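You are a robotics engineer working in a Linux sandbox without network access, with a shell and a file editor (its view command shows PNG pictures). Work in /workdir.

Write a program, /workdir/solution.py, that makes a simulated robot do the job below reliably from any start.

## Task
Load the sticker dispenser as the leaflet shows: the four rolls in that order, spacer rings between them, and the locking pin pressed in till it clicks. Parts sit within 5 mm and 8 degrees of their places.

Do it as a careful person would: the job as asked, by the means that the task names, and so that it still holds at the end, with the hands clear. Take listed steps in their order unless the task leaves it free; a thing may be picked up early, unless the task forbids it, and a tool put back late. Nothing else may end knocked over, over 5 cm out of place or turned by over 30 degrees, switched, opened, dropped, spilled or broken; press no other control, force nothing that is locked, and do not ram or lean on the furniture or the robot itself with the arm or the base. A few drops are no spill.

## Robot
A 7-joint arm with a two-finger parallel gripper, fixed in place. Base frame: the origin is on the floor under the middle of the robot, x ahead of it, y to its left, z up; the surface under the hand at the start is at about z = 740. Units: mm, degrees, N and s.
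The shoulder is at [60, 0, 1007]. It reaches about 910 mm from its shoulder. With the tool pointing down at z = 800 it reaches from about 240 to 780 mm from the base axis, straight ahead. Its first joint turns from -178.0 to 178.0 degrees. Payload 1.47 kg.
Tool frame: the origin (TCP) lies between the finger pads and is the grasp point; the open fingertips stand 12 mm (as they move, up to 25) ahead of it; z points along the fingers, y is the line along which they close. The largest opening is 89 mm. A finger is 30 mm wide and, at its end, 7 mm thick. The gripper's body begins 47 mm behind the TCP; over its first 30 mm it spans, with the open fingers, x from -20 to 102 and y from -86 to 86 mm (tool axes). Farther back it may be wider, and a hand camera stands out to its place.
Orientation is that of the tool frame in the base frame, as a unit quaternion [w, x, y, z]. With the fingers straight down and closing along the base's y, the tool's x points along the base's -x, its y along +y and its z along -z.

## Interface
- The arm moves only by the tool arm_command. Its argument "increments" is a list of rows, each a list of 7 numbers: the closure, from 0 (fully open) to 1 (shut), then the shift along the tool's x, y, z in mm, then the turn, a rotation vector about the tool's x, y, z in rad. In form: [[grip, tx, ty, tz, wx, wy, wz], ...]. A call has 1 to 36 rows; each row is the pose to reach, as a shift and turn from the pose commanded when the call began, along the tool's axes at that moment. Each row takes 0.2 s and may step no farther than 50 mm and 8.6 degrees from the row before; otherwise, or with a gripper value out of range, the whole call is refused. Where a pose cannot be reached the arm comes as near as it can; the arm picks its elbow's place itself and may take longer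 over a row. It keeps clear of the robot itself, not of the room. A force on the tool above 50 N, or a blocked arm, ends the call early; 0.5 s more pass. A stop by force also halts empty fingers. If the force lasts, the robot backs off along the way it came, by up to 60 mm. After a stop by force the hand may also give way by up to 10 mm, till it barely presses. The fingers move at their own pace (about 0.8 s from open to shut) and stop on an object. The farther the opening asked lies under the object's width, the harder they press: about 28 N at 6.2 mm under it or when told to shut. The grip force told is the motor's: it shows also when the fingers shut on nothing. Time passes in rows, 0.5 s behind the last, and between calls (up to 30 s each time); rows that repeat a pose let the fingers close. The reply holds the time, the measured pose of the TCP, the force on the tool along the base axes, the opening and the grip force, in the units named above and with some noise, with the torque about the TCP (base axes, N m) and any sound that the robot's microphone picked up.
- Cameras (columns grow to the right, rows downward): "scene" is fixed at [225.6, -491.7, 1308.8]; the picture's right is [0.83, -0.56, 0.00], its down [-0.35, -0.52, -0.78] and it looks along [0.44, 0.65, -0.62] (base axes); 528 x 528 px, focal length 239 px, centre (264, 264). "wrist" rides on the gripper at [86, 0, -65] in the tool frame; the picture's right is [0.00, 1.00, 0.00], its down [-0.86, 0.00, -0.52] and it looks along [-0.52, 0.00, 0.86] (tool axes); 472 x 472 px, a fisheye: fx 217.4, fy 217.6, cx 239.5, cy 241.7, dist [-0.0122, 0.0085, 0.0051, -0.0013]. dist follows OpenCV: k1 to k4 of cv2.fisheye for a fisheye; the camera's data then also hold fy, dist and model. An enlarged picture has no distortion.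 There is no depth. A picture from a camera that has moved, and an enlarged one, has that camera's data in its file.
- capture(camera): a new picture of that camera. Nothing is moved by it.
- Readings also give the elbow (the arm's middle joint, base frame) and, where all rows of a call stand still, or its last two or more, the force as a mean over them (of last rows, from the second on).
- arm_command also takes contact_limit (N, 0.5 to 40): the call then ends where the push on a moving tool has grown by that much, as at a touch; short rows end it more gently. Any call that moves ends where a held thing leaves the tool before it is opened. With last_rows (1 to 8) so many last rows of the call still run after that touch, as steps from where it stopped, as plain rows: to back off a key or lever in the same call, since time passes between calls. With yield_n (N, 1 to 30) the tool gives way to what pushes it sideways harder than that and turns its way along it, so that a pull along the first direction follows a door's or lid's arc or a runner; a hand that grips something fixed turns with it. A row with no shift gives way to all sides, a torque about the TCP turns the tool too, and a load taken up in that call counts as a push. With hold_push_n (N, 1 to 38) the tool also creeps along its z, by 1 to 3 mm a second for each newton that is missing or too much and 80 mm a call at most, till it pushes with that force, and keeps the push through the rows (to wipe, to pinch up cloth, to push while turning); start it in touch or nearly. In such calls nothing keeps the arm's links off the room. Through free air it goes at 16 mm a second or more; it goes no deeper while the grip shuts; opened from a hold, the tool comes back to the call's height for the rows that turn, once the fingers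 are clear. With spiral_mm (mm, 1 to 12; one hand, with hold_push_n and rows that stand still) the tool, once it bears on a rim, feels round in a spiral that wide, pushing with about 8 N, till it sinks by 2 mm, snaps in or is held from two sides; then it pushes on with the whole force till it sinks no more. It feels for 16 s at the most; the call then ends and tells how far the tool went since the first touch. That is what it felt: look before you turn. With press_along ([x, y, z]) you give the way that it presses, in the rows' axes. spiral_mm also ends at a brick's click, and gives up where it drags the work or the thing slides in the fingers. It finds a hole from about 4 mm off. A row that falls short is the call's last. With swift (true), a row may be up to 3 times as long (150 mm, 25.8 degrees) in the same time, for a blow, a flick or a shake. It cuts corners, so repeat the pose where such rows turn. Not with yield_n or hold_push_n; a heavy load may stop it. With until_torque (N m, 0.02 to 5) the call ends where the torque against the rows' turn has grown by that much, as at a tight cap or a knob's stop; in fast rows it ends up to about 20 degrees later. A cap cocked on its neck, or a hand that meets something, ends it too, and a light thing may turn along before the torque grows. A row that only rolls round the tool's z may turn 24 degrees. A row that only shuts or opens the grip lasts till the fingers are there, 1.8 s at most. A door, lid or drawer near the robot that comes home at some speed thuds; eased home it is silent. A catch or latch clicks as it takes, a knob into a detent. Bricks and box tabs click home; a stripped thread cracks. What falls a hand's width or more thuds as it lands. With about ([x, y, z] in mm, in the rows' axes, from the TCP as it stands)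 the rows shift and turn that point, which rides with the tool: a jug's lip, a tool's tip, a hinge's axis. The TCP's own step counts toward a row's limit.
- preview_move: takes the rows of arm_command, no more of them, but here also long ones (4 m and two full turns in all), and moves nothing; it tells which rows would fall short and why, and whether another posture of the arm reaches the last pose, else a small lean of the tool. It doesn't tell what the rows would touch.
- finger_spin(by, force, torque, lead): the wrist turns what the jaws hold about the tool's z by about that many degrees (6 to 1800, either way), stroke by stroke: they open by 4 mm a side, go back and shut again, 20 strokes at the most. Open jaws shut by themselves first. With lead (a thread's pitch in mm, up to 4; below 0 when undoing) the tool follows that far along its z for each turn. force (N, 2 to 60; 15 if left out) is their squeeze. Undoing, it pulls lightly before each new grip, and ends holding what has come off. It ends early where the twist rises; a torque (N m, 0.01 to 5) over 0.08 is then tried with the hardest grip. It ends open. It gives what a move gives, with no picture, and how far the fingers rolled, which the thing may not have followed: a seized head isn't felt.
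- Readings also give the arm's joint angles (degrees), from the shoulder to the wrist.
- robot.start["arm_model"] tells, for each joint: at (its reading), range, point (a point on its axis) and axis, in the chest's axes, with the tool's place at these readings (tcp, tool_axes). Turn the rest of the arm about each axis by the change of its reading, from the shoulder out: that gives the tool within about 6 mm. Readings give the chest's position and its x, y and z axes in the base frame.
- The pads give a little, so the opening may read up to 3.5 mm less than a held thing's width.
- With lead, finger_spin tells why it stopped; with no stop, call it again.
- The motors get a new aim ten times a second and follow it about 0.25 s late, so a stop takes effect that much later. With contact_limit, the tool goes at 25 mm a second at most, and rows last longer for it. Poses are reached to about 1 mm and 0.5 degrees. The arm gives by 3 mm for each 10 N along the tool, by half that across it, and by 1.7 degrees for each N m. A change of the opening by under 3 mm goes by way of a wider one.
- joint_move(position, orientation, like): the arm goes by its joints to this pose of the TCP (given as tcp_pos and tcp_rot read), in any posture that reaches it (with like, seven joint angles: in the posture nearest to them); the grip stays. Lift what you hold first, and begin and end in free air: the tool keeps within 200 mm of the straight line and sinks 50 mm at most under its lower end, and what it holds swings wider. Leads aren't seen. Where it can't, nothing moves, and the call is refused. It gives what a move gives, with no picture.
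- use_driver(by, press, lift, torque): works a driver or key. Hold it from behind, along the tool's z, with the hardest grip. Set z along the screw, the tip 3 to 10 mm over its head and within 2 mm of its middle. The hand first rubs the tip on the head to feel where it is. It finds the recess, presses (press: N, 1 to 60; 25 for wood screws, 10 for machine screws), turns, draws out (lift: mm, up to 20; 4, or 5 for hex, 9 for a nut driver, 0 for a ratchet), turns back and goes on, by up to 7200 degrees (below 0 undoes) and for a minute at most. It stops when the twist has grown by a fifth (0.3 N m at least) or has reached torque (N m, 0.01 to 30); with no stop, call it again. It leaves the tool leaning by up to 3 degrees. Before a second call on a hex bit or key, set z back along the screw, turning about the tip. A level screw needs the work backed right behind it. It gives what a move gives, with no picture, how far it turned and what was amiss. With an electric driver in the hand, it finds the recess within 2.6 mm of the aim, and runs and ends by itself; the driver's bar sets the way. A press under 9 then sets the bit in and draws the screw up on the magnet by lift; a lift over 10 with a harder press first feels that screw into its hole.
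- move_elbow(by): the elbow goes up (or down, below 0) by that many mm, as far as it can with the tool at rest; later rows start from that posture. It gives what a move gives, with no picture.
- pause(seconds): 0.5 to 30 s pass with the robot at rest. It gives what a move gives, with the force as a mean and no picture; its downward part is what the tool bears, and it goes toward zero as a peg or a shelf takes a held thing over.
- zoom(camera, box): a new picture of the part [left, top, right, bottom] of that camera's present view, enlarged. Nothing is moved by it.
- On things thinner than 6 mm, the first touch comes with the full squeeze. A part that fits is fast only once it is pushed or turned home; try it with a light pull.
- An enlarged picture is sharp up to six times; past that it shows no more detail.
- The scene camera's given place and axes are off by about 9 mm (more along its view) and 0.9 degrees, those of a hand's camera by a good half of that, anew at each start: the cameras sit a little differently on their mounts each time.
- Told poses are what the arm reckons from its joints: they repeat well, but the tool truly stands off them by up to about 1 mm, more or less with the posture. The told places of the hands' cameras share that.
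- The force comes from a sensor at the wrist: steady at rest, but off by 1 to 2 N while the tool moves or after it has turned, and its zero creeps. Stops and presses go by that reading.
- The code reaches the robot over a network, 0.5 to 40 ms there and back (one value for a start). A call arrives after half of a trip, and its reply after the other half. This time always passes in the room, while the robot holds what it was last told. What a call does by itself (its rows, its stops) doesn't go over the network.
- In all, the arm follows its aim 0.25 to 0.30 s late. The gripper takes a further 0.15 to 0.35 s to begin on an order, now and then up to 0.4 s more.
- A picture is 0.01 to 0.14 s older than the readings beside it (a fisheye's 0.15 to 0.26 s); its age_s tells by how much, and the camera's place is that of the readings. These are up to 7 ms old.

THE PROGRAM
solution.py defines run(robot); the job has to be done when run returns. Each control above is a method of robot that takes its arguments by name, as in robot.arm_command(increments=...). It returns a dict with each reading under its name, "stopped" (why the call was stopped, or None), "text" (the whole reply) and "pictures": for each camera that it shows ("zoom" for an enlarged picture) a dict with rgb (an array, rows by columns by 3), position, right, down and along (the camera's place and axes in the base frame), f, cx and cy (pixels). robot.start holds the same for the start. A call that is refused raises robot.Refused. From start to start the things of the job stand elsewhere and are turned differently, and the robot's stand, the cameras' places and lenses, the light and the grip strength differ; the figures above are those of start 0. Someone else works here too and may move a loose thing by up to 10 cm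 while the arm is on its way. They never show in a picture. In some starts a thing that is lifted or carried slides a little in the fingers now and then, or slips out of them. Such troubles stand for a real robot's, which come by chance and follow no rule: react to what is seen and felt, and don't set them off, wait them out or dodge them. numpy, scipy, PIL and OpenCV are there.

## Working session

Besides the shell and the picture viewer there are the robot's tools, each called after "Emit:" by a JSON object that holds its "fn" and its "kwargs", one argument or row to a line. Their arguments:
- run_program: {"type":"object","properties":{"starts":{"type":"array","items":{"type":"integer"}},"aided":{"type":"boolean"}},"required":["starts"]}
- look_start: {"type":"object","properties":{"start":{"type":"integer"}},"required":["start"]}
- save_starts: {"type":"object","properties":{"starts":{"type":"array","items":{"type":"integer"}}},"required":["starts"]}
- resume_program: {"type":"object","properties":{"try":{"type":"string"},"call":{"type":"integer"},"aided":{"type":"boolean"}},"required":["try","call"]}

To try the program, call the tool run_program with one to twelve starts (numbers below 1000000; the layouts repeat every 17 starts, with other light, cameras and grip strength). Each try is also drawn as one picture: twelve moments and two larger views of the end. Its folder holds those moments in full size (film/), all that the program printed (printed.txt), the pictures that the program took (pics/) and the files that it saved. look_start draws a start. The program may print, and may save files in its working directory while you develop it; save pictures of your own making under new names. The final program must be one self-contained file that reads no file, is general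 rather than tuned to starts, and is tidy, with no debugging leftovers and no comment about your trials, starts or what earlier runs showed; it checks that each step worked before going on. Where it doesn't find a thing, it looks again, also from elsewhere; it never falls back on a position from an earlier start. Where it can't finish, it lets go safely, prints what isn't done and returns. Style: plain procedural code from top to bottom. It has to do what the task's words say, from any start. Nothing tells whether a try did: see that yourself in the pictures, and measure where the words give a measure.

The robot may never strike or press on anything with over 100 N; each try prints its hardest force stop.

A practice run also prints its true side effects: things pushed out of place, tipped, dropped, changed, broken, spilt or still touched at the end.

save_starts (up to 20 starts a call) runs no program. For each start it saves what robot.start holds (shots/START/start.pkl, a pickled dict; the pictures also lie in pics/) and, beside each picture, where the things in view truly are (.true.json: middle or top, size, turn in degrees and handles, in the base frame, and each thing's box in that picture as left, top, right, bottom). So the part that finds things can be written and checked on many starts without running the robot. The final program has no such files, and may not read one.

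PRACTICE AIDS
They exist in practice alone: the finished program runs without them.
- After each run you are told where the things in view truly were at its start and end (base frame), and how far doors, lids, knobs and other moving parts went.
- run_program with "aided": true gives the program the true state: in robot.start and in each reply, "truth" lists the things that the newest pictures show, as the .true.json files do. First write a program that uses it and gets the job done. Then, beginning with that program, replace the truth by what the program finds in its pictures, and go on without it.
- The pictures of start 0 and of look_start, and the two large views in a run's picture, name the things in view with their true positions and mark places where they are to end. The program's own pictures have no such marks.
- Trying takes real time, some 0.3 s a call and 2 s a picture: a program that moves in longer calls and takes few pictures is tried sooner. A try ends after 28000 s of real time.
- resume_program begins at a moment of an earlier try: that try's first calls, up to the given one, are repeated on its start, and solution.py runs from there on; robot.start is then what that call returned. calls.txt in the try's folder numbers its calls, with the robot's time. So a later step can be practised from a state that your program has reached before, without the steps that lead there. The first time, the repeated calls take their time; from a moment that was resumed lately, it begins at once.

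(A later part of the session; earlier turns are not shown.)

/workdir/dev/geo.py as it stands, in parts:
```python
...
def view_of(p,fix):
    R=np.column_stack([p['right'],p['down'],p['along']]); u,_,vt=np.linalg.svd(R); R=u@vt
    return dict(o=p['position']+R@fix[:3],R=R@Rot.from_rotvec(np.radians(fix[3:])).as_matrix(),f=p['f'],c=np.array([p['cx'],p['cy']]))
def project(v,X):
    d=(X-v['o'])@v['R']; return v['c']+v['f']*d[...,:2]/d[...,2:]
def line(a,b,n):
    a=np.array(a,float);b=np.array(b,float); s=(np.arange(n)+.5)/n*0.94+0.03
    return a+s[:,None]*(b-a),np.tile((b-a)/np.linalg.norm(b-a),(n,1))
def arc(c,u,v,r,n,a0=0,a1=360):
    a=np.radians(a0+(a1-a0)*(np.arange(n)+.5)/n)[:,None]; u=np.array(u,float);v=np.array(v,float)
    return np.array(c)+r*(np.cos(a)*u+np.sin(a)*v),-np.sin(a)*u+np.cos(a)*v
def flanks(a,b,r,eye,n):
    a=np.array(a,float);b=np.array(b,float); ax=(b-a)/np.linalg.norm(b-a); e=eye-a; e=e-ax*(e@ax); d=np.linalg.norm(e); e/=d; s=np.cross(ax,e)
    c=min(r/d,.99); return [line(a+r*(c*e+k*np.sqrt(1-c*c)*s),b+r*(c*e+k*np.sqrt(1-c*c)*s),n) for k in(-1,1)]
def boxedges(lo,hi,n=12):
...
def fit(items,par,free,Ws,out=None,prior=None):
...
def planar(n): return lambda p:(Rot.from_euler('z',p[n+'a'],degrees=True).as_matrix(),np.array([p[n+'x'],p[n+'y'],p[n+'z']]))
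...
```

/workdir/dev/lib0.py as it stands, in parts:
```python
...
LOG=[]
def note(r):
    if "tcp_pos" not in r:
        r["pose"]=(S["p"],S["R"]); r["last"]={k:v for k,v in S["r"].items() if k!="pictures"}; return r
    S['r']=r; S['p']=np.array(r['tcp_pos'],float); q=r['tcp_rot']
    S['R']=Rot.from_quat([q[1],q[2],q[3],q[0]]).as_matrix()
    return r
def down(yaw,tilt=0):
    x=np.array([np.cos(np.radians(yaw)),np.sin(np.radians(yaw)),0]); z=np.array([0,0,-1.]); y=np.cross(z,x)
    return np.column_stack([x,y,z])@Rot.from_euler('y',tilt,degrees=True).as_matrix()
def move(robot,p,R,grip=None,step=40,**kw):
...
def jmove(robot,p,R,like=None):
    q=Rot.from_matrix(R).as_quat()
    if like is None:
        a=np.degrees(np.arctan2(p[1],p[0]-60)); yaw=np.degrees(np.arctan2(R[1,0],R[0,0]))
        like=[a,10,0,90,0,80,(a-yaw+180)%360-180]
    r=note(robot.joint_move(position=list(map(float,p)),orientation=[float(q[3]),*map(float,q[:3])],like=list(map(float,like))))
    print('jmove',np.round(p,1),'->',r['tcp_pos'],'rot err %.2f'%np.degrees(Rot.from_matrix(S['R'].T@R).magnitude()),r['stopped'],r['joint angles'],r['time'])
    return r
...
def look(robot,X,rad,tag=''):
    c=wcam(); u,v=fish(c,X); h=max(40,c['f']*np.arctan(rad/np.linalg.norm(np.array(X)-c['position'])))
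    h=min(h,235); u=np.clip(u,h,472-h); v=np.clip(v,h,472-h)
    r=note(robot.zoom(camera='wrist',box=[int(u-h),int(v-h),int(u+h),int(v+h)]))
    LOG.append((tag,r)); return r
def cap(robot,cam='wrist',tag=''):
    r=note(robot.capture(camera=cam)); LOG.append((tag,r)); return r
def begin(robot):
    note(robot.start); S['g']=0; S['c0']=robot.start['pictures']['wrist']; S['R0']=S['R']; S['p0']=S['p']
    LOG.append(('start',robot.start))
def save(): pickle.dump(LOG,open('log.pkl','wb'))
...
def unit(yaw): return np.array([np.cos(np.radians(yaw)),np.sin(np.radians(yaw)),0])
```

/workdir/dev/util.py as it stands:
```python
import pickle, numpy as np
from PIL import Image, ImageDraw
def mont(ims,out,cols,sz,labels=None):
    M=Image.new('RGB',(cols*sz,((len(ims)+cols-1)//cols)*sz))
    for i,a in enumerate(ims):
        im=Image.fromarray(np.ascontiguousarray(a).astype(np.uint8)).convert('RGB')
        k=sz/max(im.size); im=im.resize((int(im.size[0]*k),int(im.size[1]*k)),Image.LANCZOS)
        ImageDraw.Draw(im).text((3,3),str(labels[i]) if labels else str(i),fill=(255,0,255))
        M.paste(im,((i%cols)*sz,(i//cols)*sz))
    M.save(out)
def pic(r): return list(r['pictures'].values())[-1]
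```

```bash
cd /workdir; cat > dev/trouble.py <<'EOF'
import re,sys,ast,numpy as np
for s in (1,2,3,7,9,10,11,15):
    print('==',s); out=[]
    for l in open(f'runs/009_start{s}/mylog.txt'):
        if l.startswith('W '):
            m=re.match(r'W (\w+) ([\d.]+) (\[.*?\]) ([\d.]+) (\S+) (.*?) (\[\(.*|\[\])$',l.strip())
            tag,t,p,w,h,st,T=m.groups(); p=np.array(eval(p)); T=eval(T)
            if tag in('shut','lift','carry','lower','slid'):
                c=[x for x in T if x[0] not in('sticke','leafle','roll c') and not(x[0]=='spacer' and x[1][2]<750)]
                x=min(c,key=lambda x:np.linalg.norm(np.array(x[1])-p)); d=np.array(x[1])-p
                out.append('%s:%.0f/%.0f%s%s'%(tag[:2],np.hypot(*d[:2]),d[2],'' if abs(x[3]-90)<2 else '/t%d'%x[3],'' if h=='None' else h))
                if tag=='slid': out.append('|')
    print(' '.join(out))
EOF
python3 dev/trouble.py; grep -v '^W' runs/009_start15/mylog.txt | tail -16 | cut -c1-330
```

```text
== 1
sh:5/-8 li:4/-8 ca:4/-8 lo:3/-8 sl:4/-8 | sh:10/-8 li:10/-8 ca:10/-8 lo:10/-8 sl:10/-8 | sh:4/-8 li:4/-9 ca:3/-9 lo:3/-9 sl:2/-9 | sh:9/-8 li:10/-9 ca:9/-6 lo:9/-7 sl:9/-7 | sh:5/-8 li:6/-8 ca:5/-8 lo:5/-7 sl:4/-8 | sh:10/-8 li:10/-7 ca:10/-8 lo:10/-8 sl:10/-7 | sh:5/-8 li:6/-8 ca:5/-7 lo:4/-8 sl:4/-7 |
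== 2
sh:5/-8 li:5/-7 ca:5/-8 lo:5/-8 sl:5/-8 | sh:10/-9 li:11/-9 ca:11/-7 lo:10/-7 sl:10/-8 | sh:5/-8 li:5/-7 ca:5/-7 lo:5/-7 sl:4/-8 | sh:10/-8 li:10/-8 ca:11/-8 lo:10/-8 sl:2/-9/t93 | sh:5/-8 li:5/-8 ca:5/-8 lo:5/-8 sl:5/-8 | sh:10/-8 li:10/-8 ca:11/-8 lo:10/-8 sl:11/-8 | sh:4/-8 li:5/-8 ca:5/-9 lo:5/-8 sl:5/-9 |
== 3
sh:4/-8 li:4/-8 ca:5/-9 lo:5/-8 sl:5/-8 | sh:11/-8 li:11/-8 ca:11/-8 lo:11/-8 sl:10/-8 | sh:6/-8 li:6/-8 ca:6/-9 lo:5/-9 sl:6/-8 | sh:10/-8 li:10/-9 ca:10/-8 lo:10/-8 sl:9/-8 | sh:5/-8 li:4/-8 ca:5/-8 lo:5/-9 sl:4/-8 | sh:10/-8 li:10/-7 ca:10/-8 lo:10/-8 sl:10/-8 | sh:5/-8 li:4/-8 ca:4/-8 lo:5/-9 sl:5/-8 |
== 7
sh:4/-9 li:4/-8 ca:3/-9 lo:4/-10 sl:3/-9 |
== 9
sh:5/-9 li:4/-8 ca:5/-9 lo:5/-9 sl:4/-9 | sh:10/-8 li:10/-7 ca:10/-8 lo:11/-8 sl:11/-8 | sh:5/-8 li:4/-8 ca:4/-8 lo:4/-8 sl:4/-7 | sh:10/-9 li:11/-8 ca:11/-8 lo:11/-8 sl:11/-9 |
== 10
sh:5/-8 li:6/-8 ca:5/-8 lo:5/-8 sl:6/-8 | sh:10/-9 li:10/-8 ca:10/-8 lo:9/-8 sl:10/-9 | sh:5/-8 li:5/-8 ca:5/-8 lo:5/-8 sl:4/-8 | sh:10/-8 li:10/-8 ca:9/-8 lo:10/-8 sl:9/-8 | sh:5/-9 li:4/-8 ca:4/-8 lo:5/-9 sl:4/-8 | sh:10/-8 li:10/-8 ca:9/-8 lo:9/-8 sl:9/-8 | sh:5/-8 li:5/-8 ca:4/-8 lo:4/-9 sl:4/-8 |
== 11
sh:6/-8 li:5/-8 ca:5/-8 lo:5/-8 sl:5/-8 | sh:10/-9 li:10/-9 ca:11/-9 lo:11/-9 sl:11/-8 | sh:5/-8 li:4/-8 ca:3/-8 lo:4/-8 sl:4/-7 | sh:10/-7 li:10/-7 ca:9/-7 lo:10/-8 sl:9/-8 | sh:4/-8 li:4/-7 ca:4/-8 lo:4/-8 sl:5/-8 | sh:11/-8 li:11/-8 ca:10/-8 lo:10/-8 sl:10/-8 | sh:5/-8 li:4/-8 ca:4/-7 lo:4/-7 sl:4/-7 |
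== 15
sh:4/-9 li:4/-8 ca:4/-8 lo:4/-8 sl:4/-8 | sh:10/-9 li:10/-9 ca:10/-8 lo:10/-9 sl:8/-9 | sh:4/-8 li:4/-8 ca:4/-8 lo:3/-8 sl:3/-7 | sh:10/-9 li:9/-9 ca:10/-9 lo:10/-9 sl:9/-9 | sh:5/-8 li:4/-8 ca:5/-8 lo:5/-8 sl:5/-8 | sh:10/-8 li:10/-8 ca:10/-8 lo:10/-8 sl:8/-9 | sh:5/-8 li:5/-8 ca:5/-9 lo:4/-8 sl:5/-8 |
move [617.  47. 823.] -> [617.0, 46.5, 823.4] rot err 0.22 None [0.4, 0.1, -0.5] 57.6 27.9 [4.4, 26.7, 0.3, 105.9, 0.0, 47.4, -13.4]
move [617.   46.5 823.4] -> [617.0, 46.5, 823.4] rot err 0.22 None [0.1, 0.0, -0.3] 78.5 0.0 [4.5, 26.7, 0.3, 105.9, 0.0, 47.5, -13.4]
move [621.8  48.  923.4] -> [622.0, 47.9, 924.1] rot err 0.22 None [-0.4, 0.0, -0.2] 78.5 0.1 [4.4, 20.0, 0.5, 98.1, -0.1, 61.9, -13.3]
jmove [ 602.5 -156.5  903. ] -> [602.9, -156.5, 903.0] rot err 0.24 None [0.7, 22.7, -19.5, 99.4, 8.7, 59.6, 62.3] 156.5
move [ 602.5 -156.5  903. ] -> [601.8, -156.2, 902.9] rot err 0.46 None [0.1, 0.0, -0.5] 78.5 0.0 [1.0, 22.0, -19.6, 100.5, 8.2, 58.5, 62.5]
T {'name': 'green sticker roll', 'centre': [603.0, -161.0, 775.0], 'size': [54.0, 54.0, 25.0], 'yaw': -174.0, 'tilt': 90, 'foot_top_z': [748.0, 802.0]} {'name': 'green sticker roll', 'centre': [603.0, -161.0, 775.0], 'size': [54.0, 54.0, 25.0], 'yaw': -174.0, 'tilt': 90, 'foot_top_z': [747.0, 802.0]}
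move [ 602.5 -156.5  813. ] -> [603.1, -156.8, 813.4] rot err 0.16 None [0.4, 0.1, 0.2] 78.5 0.0 [-0.5, 30.0, -17.6, 104.3, 12.0, 47.6, 60.0]
move [ 602.5 -156.5  783. ] -> [602.3, -156.3, 783.0] rot err 0.16 None [-0.1, -0.1, 0.3] 78.5 0.1 [-1.1, 33.0, -16.7, 105.1, 13.3, 43.8, 59.1]
move [ 602.5 -156.5  903. ] -> [602.8, -156.5, 903.3] rot err 0.11 None [-0.2, -0.5, -0.8] 53.5 28.0 [0.9, 22.5, -19.6, 99.5, 8.4, 59.4, 62.4]
jmove [707.9  77.  908. ] -> [708.4, 77.0, 908.6] rot err 0.33 None [6.0, 39.6, 1.0, 70.4, -0.5, 69.7, -11.0] 165.8
move [707.9  77.  823. ] -> [706.8, 76.5, 821.8] rot err 0.33 None [0.3, -0.1, -0.5] 53.5 27.6 [6.2, 44.6, 0.9, 76.4, -1.0, 59.3, -10.5]
T {'name': 'green sticker roll', 'centre': [711.0, 77.0, 814.0], 'size': [54.0, 54.0, 25.0], 'yaw': -76.0, 'tilt': 90, 'foot_top_z': [786.0, 842.0]} [703.60899305  75.56685105 815.        ]
move [700.5  75.5 824. ] -> [700.7, 75.9, 824.7] rot err 0.33 None [0.3, 0.1, -0.3] 53.5 27.8 [6.2, 42.9, 0.9, 78.7, -1.0, 58.6, -10.5]
move [640.6  56.1 824. ] -> [644.3, 56.4, 824.1] rot err 0.33 stopped in row 8: the force on the tool changed by as much as was asked; the commanded pose now lies on the row's line, as far along as the tool got [-0.2, 0.1, -0.5] 53.5 28.1 [4.5, 31.3, 1.1, 98.5, -0.4, 49.9, -12.3]
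move [644.3  56.4 824.1] -> [644.5, 56.3, 824.2] rot err 0.26 None [-0.2, 0.0, 0.1] 78.5 0.0 [4.8, 31.6, 0.9, 97.8, -0.8, 50.8, -11.9]
move [649.3  57.8 924.2] -> [648.8, 57.8, 923.9] rot err 0.26 None [0.0, 0.0, -0.3] 78.5 0.2 [4.5, 25.4, 1.3, 90.3, -0.3, 64.3, -12.2]
```

```bash
cd /workdir
cat dev/lib0.py > solution.py; cat >> solution.py <<'EOF'
def proj(p, X):
    d=np.array(X,float)-p['position']
    x,y,z=d@p['right'],d@p['down'],d@p['along']
    return p['cx']+p['f']*x/z, p['cy']+p['f']*y/z
def sz(robot,X,h,tag):
    u,v=proj(robot.start['pictures']['scene'],X)
    r=note(robot.zoom(camera='scene',box=[int(u-h),int(v-h),int(u+h),int(v+h)])); LOG.append((tag,r))
def run(robot):
    begin(robot); up=np.array([0,0,1.])
    sc=robot.start['pictures']['scene']; a=np.degrees(np.arctan2(sc['along'][1],sc['along'][0]))
    p=sc['position']+unit(a)*330; p[2]=1100
    jmove(robot,p,down(a-90,0))
    # tilt the hand so that its y axis points at the camera
    v=p+60*up-sc['position']; v/=np.linalg.norm(v); x=unit(a-90); z=np.cross(x,v); z*=-np.sign(z[2]); R=np.column_stack([x,np.cross(z,x),z])
    jmove(robot,p,R); sz(robot,p-R[:,2]*90,100,'side'); sz(robot,p-R[:,2]*25,44,'side')
    R2=R@Rot.from_euler('z',90,degrees=True).as_matrix()
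    move(robot,p,R2); sz(robot,p-R[:,2]*25,55,'front')
    for g in (0.38,0.8):
        move(robot,p,R2,grip=g); robot.pause(seconds=1); sz(robot,p-R[:,2]*25,44,'front'); look(robot,p,45,'fing')
    move(robot,p,R2,grip=0)
    Lc=np.array([843,135,873.]); n=unit(-82+90)
    R=down(8,45); q=Lc-n*260+up*170
    jmove(robot,q,R); cap(robot,tag='leaf'); look(robot,Lc,240,'leaf'); look(robot,Lc+unit(-82)*130-n*80-up*90,75,'leaf'); look(robot,Lc-n*80-up*90,75,'leaf');look(robot,Lc+unit(-82)*150-n*40-up*10,60,'leaf')
    save()
EOF
```

```text
(no output)
```

Emit:
{"fn": "run_program", "kwargs": {
  "starts": [0],
  "aided": true
}}

```text
start 0: the program ran to its end; ended at 17 s after 21 calls; force stops 0; side effects: none; picture: runs/010_start0/film.png
truly, at the start (base frame, mm): sticker dispenser middle [555.0, 69.0, 794.0], turned -112.0 degrees; blue sticker roll middle [442.0, -248.0, 775.0], turned -180.0 degrees; spacer ring middle [559.0, 404.0, 777.0], turned 27.0 degrees; red sticker roll middle [441.0, -128.0, 775.0], turned -180.0 degrees; spacer ring middle [584.0, 355.0, 777.0], turned 27.0 degrees; yellow sticker roll middle [443.0, -308.0, 775.0], turned -180.0 degrees; spacer ring middle [609.0, 306.0, 777.0], turned 27.0 degrees; green sticker roll middle [442.0, -188.0, 775.0], turned -180.0 degrees; locking pin middle [443.0, -365.0, 782.0], turned -90.0 degrees
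truly, at the end (base frame, mm): sticker dispenser middle [555.0, 69.0, 794.0], turned -112.0 degrees; blue sticker roll middle [442.0, -248.0, 775.0], turned -180.0 degrees; spacer ring middle [559.0, 404.0, 777.0], turned 27.0 degrees; red sticker roll middle [441.0, -128.0, 775.0], turned -180.0 degrees; spacer ring middle [584.0, 355.0, 777.0], turned 27.0 degrees; yellow sticker roll middle [443.0, -308.0, 775.0], turned -180.0 degrees; spacer ring middle [609.0, 306.0, 777.0], turned 27.0 degrees; green sticker roll middle [442.0, -188.0, 775.0], turned -180.0 degrees; locking pin middle [443.0, -365.0, 782.0], turned -90.0 degrees; leaflet middle [843.0, 135.0, 873.0], turned -82.0 degrees; spacer cradle middle [584.0, 355.0, 747.0], turned -63.0 degrees
jmove [ 410.4 -218.3 1100. ] -> [409.9, -218.5, 1099.5] rot err 0.34 None [-29.2, -12.4, -2.5, 108.2, -0.4, 84.2, 2.6] 3.2
jmove [ 410.4 -218.3 1100. ] -> [410.4, -218.8, 1100.1] rot err 0.31 None [-40.3, -10.2, 19.5, 107.6, -20.1, 87.8, 14.5] 4.4
move [ 410.4 -218.3 1100. ] -> [410.4, -217.5, 1100.1] rot err 0.25 None [0.0, -0.2, 0.0] 88.8 0.1 [-45.5, -10.6, 24.4, 107.7, -19.5, 87.7, 104.4]
move [ 410.4 -218.3 1100. ] -> [409.7, -218.4, 1100.4] rot err 0.25 None [0.1, 0.3, -0.2] 54.9 0.2 [-45.5, -10.6, 24.3, 107.7, -19.5, 87.6, 104.2]
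move [ 410.4 -218.3 1100. ] -> [410.7, -218.8, 1099.3] rot err 0.28 None [-0.2, 0.1, -0.1] 17.9 0.0 [-45.4, -10.6, 24.2, 107.9, -19.6, 87.2, 103.9]
move [ 410.4 -218.3 1100. ] -> [410.8, -218.2, 1099.7] rot err 0.22 None [0.1, 0.3, 0.2] 87.2 0.0 [-45.4, -10.6, 24.1, 107.7, -19.1, 87.4, 103.9]
jmove [ 585.5   98.8 1043. ] -> [585.5, 98.3, 1043.5] rot err 0.33 None [62.8, -20.2, -52.6, 135.2, -53.4, 17.6, 43.6] 17.1
```

```bash
cd /workdir/dev; python3 -c "
from util import *
import cv2
L=pickle.load(open('../runs/010_start0/log.pkl','rb'))
print([(i,t) for i,(t,r) in enumerate(L)])
def grid(r,ax):
    p=pic(r); im=cv2.resize(p['rgb'],None,fx=2,fy=2,interpolation=cv2.INTER_CUBIC); im=(255*(im/255.)**.6).astype(np.uint8); o,R=r['pose']
    def pr(a,z):
        d=o+R[:,ax]*a+R[:,2]*z-p['position']; return (int(2*(p['cx']+p['f']*(d@p['right'])/(d@p['along']))),int(2*(p['cy']+p['f']*(d@p['down'])/(d@p['along']))))
    for a in range(-120,121,20):
        for z in range(-240,41,20): cv2.circle(im,pr(a,z),5 if a==0 or z==0 else 3,(255,0,0) if a==0 or z==0 else (0,0,255),-1)
    return im
mont([grid(L[1][1],0),grid(L[2][1],0),grid(L[6][1],1),pic(L[9][1])['rgb'],pic(L[10][1])['rgb'],pic(L[11][1])['rgb']],'/tmp/a.png',3,530)
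"
```

```text
[(0, 'start'), (1, 'side'), (2, 'side'), (3, 'front'), (4, 'front'), (5, 'fing'), (6, 'front'), (7, 'fing'), (8, 'leaf'), (9, 'leaf'), (10, 'leaf'), (11, 'leaf'), (12, 'leaf')]
```

View /tmp/a.png

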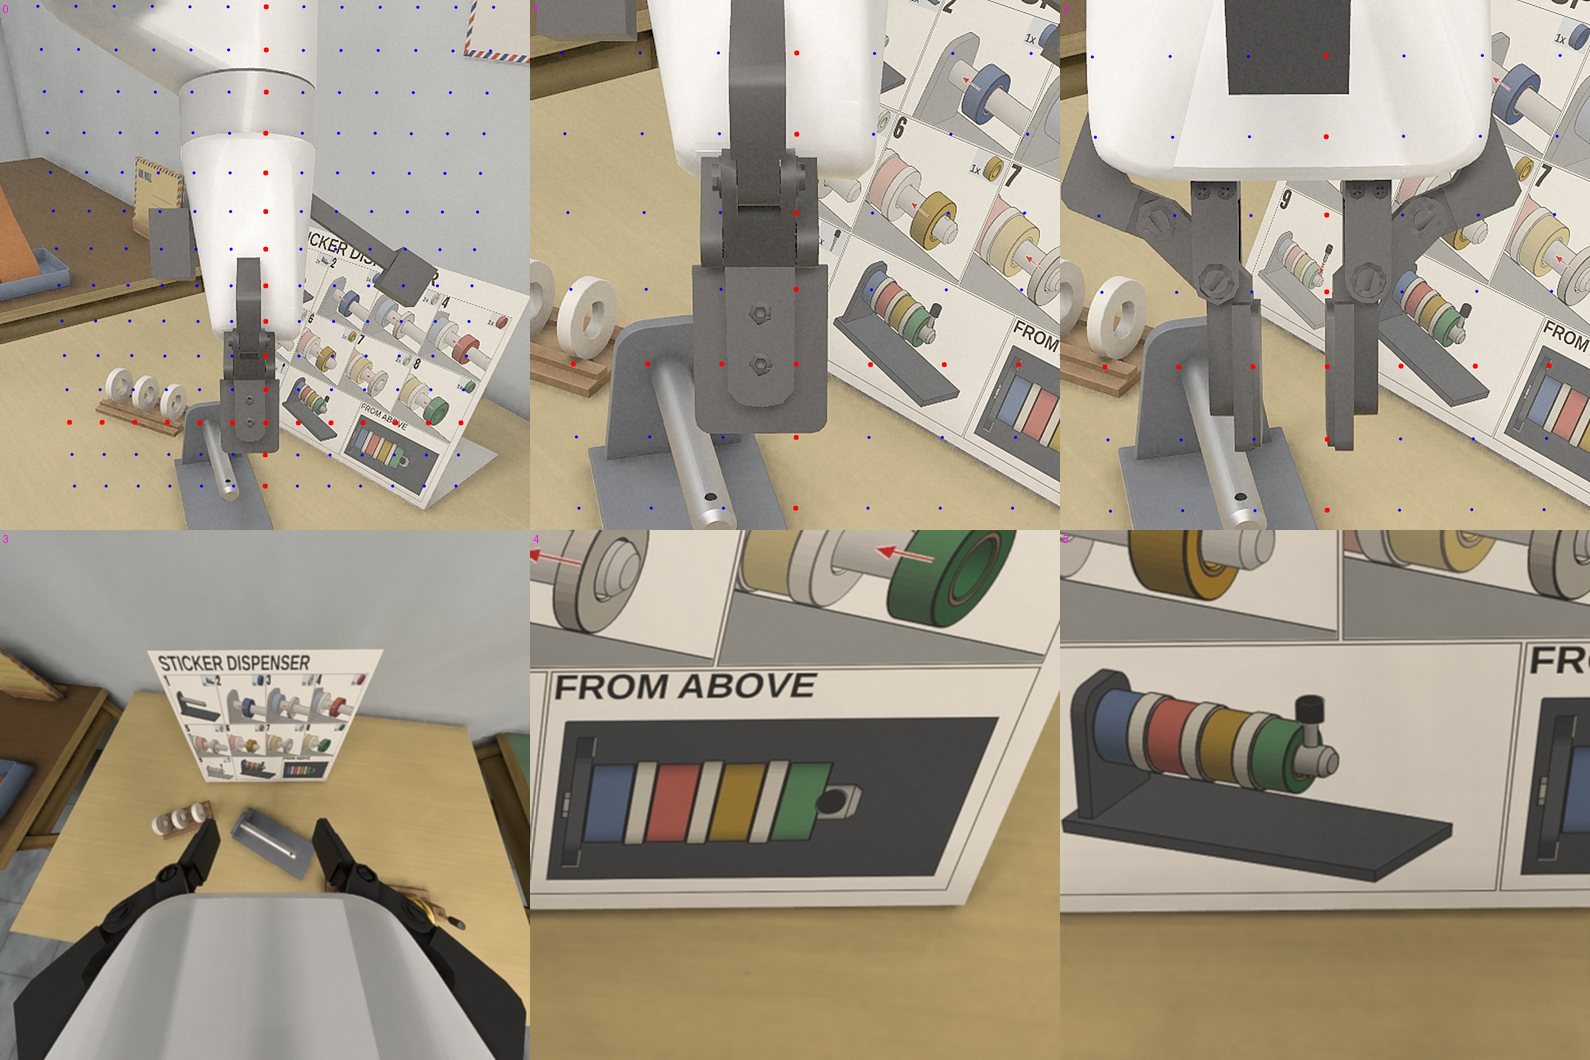

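```bash
cd /workdir
cd dev; cat > geo2.py <<'EOF'
from geo import *
L=pickle.load(open('../runs/006_start0/log.pkl','rb')); par=pickle.load(open('par1.pkl','rb'))
def disc(R,H,B):
    def f(p,eye):
        r,h,b=p[R],p[H],p[B]
        E=flanks([-h,0,0],[h,0,0],r,eye,10)+[arc([s*h,0,0],Y,Z,q,40) for s in(-1,1) for q in(r,)]+[arc([np.sign(eye[0])*h,0,0],Y,Z,b,30)]
        return E,[('cyl',[-h,0,0],[h,0,0],r)]
    return f
def cradle(p,eye):
    B=[([-145,-40,0],[145,40,p['cT']]),([p['bx']-p['bw'],-p['bw'],p['cT']],[p['bx']+p['bw'],p['bw'],p['bT']])]
    B+=[([p['r0'],min(s*p['ri'],s*p['ro']),p['cT']],[p['r1'],max(s*p['ri'],s*p['ro']),p['rT']]) for s in(-1,1)]
    E=sum([boxedges(*b,n=30 if i!=1 else 10) for i,b in enumerate(B)],[])
    return E,[('box',*b) for b in B]+[('cyl',[x-12.5,0,35],[x+12.5,0,35],28) for x in(70,10,-50,-110)]+[('cyl',[127,0,54],[127,0,75],10)]
par.update(cx=442,cy=-238,cz=740,ca=-90,cT=8,bx=127,bw=15,bT=38,r0=-145,r1=105,ri=13,ro=25,rT=13,yx=443,yy=-308,yz=775,ya=-90,R=27,H=12.5,B=13,R2=29,H2=6,B2=13,gx=584,gy=355,gz=777,ga=-63)
it=[(pic(L[i][1]),(planar('c'),cradle)) for i in (22,23,25,26,28,29)]
fit(it,par,['cx','cy','cz','ca'],[4,3,2])
i1=fit(it,par,['cx','cy','cz','ca','bx','bw','r1','ri','ro','bT','rT'],[3,2,1.5,1,1])
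it=[(pic(L[i][1]),(planar('y'),disc('R','H','B'))) for i in (22,25,28)]
i2=fit(it,par,['yx','yy','yz','ya','R','H','B'],[3,2,1.5,1,.7])
it=[(pic(L[i][1]),(planar('g'),disc('R2','H2','B2'))) for i in (31,33)]
i3=fit(it,par,['gx','gy','gz','ga','R2','H2','B2'],[3,2,1.5,1,.7])
L=pickle.load(open('../runs/010_start0/log.pkl','rb'))
def leaf(p,eye):
    t=np.radians(p['lean']); u=np.array([0,np.sin(t),np.cos(t)])*p['len']; w=210*X
    return [line(-w,w,30),line(-w+u,w+u,30),line(-w,-w+u,30),line(w,w+u,30)],[]
par.update(lx=843-96*np.cos(np.radians(8)),ly=135-96*np.sin(np.radians(8)),lz=740,la=-82,lean=26,len=295)
it=[(pic(L[i][1]),(planar('l'),leaf)) for i in (9,10,11,12)]
i4=fit(it,par,['lx','ly','la','lean','len'],[20,15,10,6,4,3,2])
p=pic(L[10][1]); v=view_of(p,np.array([par[k] for k in F])); R,t=planar('l')(par); a=np.radians(par['lean'])
gx,gy=np.meshgrid(np.arange(50,215,.25),np.arange(120,-10,-.25)); P=(gx[...,None]*X+gy[...,None]*np.array([0,np.sin(a),np.cos(a)]))@R.T+t
uv=(project(v,P)-.5).astype(np.float32); rect=cv2.remap(p['rgb'],uv[...,0],uv[...,1],cv2.INTER_CUBIC)
for x in range(50,215,10):
    for y in range(0,121,10): cv2.circle(rect,((x-50)*4,(120-y)*4),3 if x%50==0 and y%50==0 else 1,(255,0,255),-1)
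mont([i1[0],i1[2],i2[0],i3[0],i4[0],rect],'/tmp/a.png',3,500)
row=cv2.remap(p['rgb'],uv[...,0],uv[...,1],cv2.INTER_CUBIC).astype(float); 
prof=row[int((120-49)*4)].sum(1); g=np.abs(np.gradient(prof)); print([(50+i/4) for i in range(1,len(g)-1) if g[i]>12 and g[i]>=g[i-1] and g[i]>g[i+1]])
EOF
python3 geo2.py
```

```text
rms 0.33810014430808305 med 0.3871672077476406 {'cx': 443.62, 'cy': -239.48, 'cz': 739.22, 'ca': -90.06}
rms 0.14810353904465942 med 0.1779608725173402 {'cx': 442.73, 'cy': -239.73, 'cz': 738.42, 'ca': -89.68, 'bx': 126.79, 'bw': 15.17, 'r1': 104.26, 'ri': 13.09, 'ro': 26.31, 'bT': 39.33, 'rT': 13.72}
rms 0.1256600346688079 med 0.18067320511781948 {'yx': 443.34, 'yy': -308.17, 'yz': 773.81, 'ya': -89.81, 'R': 27.78, 'H': 11.85, 'B': 13.54}
rms 0.10737199474486231 med 0.13084783271536188 {'gx': 584.72, 'gy': 354.69, 'gz': 776.65, 'ga': -63.19, 'R2': 29.52, 'H2': 6.04, 'B2': 14.23}
rms 0.3956309125692465 med 0.9425787950269744 {'lx': 752.74, 'ly': 117.49, 'la': -81.76, 'lean': 27.63, 'len': 293.15}
[50.5, 55.25, 56.25, 57.0, 58.25, 59.25, 60.75, 61.5, 66.5, 67.75, 80.75, 82.25, 88.25, 89.5, 102.5, 104.0, 110.0, 111.5, 124.5, 125.75, 132.0, 133.25, 145.25, 155.25, 156.5, 157.25, 159.5, 195.0, 196.0, 197.0, 202.0, 202.75, 211.75]
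```

View /tmp/a.png

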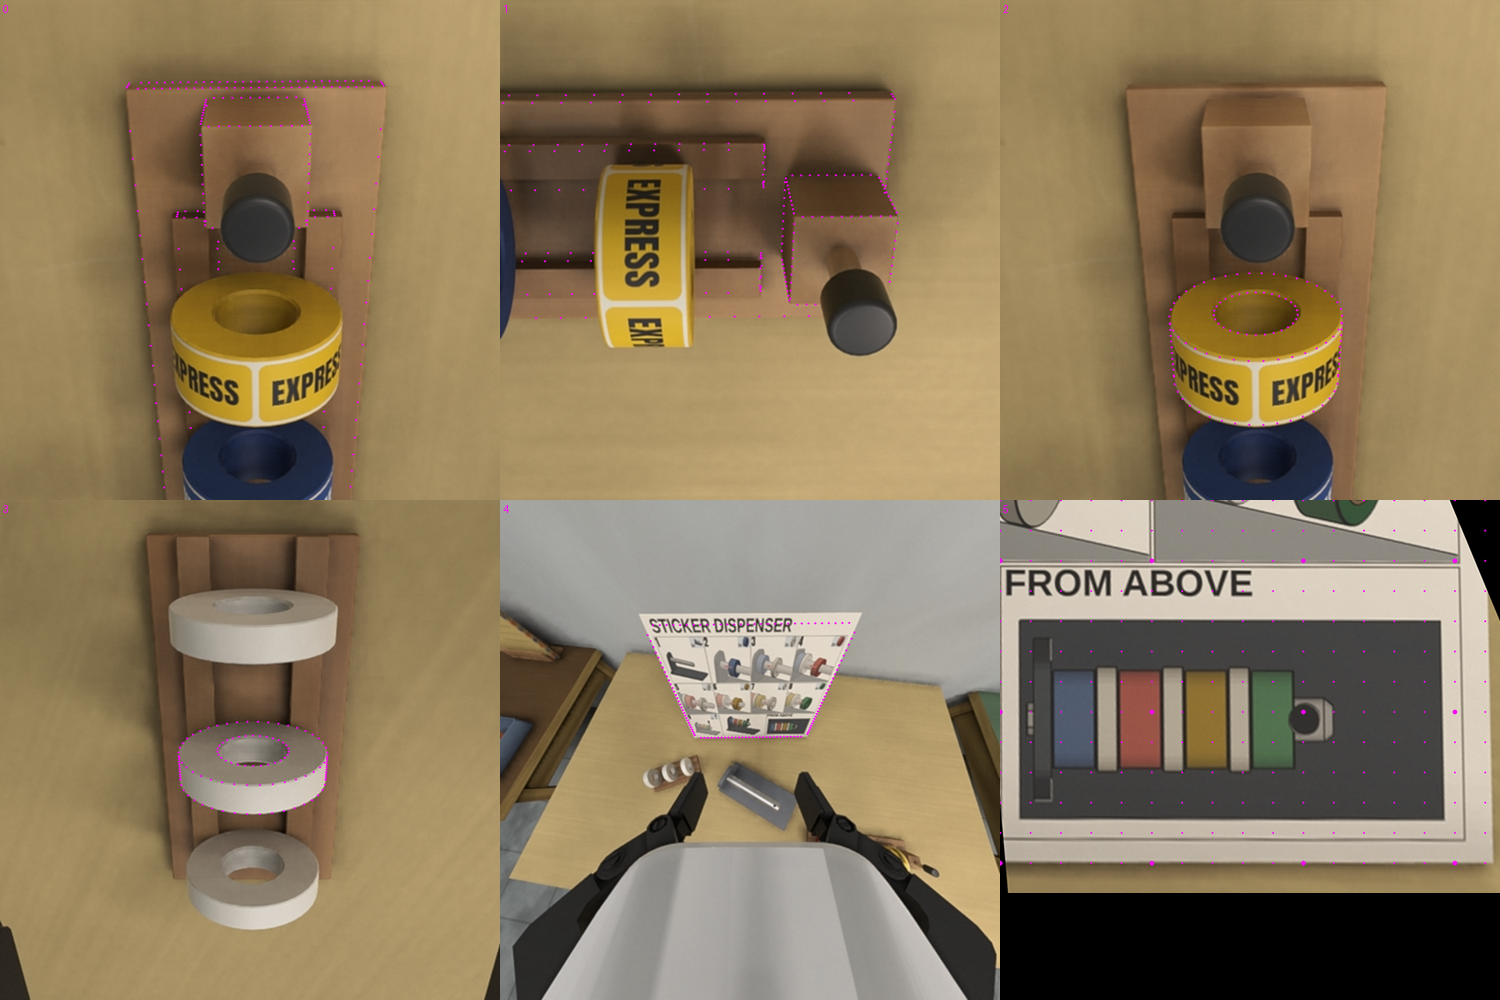

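```bash
cd /workdir
cd dev; cat > col.py <<'EOF'
from util import *
import cv2
def fish(c,X):
    d=np.array(X,float)-c['position']; x,y,z=d@c['right'],d@c['down'],d@c['along']
    if 'dist' not in c: return np.stack([c['cx']+c['f']*x/z,c['cy']+c['f']*y/z],-1)
    r=np.hypot(x,y); t=np.arctan2(r,z); return np.stack([c['cx']+c['f']*t*x/r, c['cy']+c['fy']*t*y/r],-1)
def tab(im):
    a=im.reshape(-1,3).astype(float)+1; u=np.log(a[:,0]/a[:,1]); v=np.log(a[:,1]/a[:,2]); m=(v>.25)&(v<.85)&(u>-.08)&(u<.3)&(a[:,1]>60)
    return np.median(a[m],0).round().astype(int),round(m.mean(),2)
for s in (1,2,3,7,9,10,11,15):
    L=pickle.load(open(f'../runs/009_start{s}/log.pkl','rb'))
    print(s,' '.join(f"{t[:3]}{','.join(map(str,tab(pic(r)['rgb'])[0]))}" for t,r in L[1:19] if t in('survey','cal','pre','held','thread','placed')))
EOF
python3 col.py; python3 -c "
from util import *
ims=[]
for s in (2,3,9,15):
    L=pickle.load(open(f'../runs/009_start{s}/log.pkl','rb')); T={}
    for t,r in L: T.setdefault(t,[]).append(pic(r)['rgb'])
    ims+=[T['survey'][1],T['cal'][0],T['pre'][1],T['held'][1],T['thread'][2]]
mont(ims,'/tmp/a.png',5,300)"
```

```text
1 sur164,149,106 sur175,158,114 sur157,142,101 cal153,138,97 cal152,137,97 cal138,124,88 cal143,128,91 pre132,109,79 hel158,143,101 thr147,132,94 pla130,116,83
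2 sur189,182,137 sur163,157,118 sur162,156,117 cal172,165,124 cal158,152,113 cal159,153,114 cal162,156,117 pre142,134,100 hel172,166,125 thr157,151,113 pla148,142,106
3 sur153,143,102 sur144,135,95 sur142,132,93 cal139,129,90 cal138,128,90 cal126,117,82 cal153,143,101 pre113,97,71 hel127,117,83 thr115,107,75 pla111,103,72
7 sur181,158,110 sur179,156,108 sur166,144,100 cal154,134,91 cal163,142,98 cal139,121,82 cal160,139,95 pre133,106,75 hel163,142,98 thr148,128,88 pla147,126,87
9 sur189,167,114 sur190,168,114 sur194,171,116 cal181,159,107 cal161,141,95 cal173,152,102 cal171,151,102 pre150,122,85 hel163,144,96 thr164,142,96 pla157,136,92
10 sur173,163,119 sur182,171,125 sur200,189,138 cal167,157,115 cal154,145,105 cal172,162,117 cal171,161,118 pre137,119,88 hel146,138,99 thr167,156,114 pla127,119,86
11 sur161,154,116 sur145,138,103 sur149,142,107 cal138,131,98 cal139,132,99 cal135,128,96 cal141,134,101 pre127,119,89 hel145,137,104 thr125,117,88 pla115,108,81
15 sur158,156,117 sur133,131,98 sur142,140,105 cal142,139,104 cal138,135,101 cal131,127,95 cal140,138,104 pre118,114,86 hel125,122,92 thr141,139,105 pla112,110,82
```

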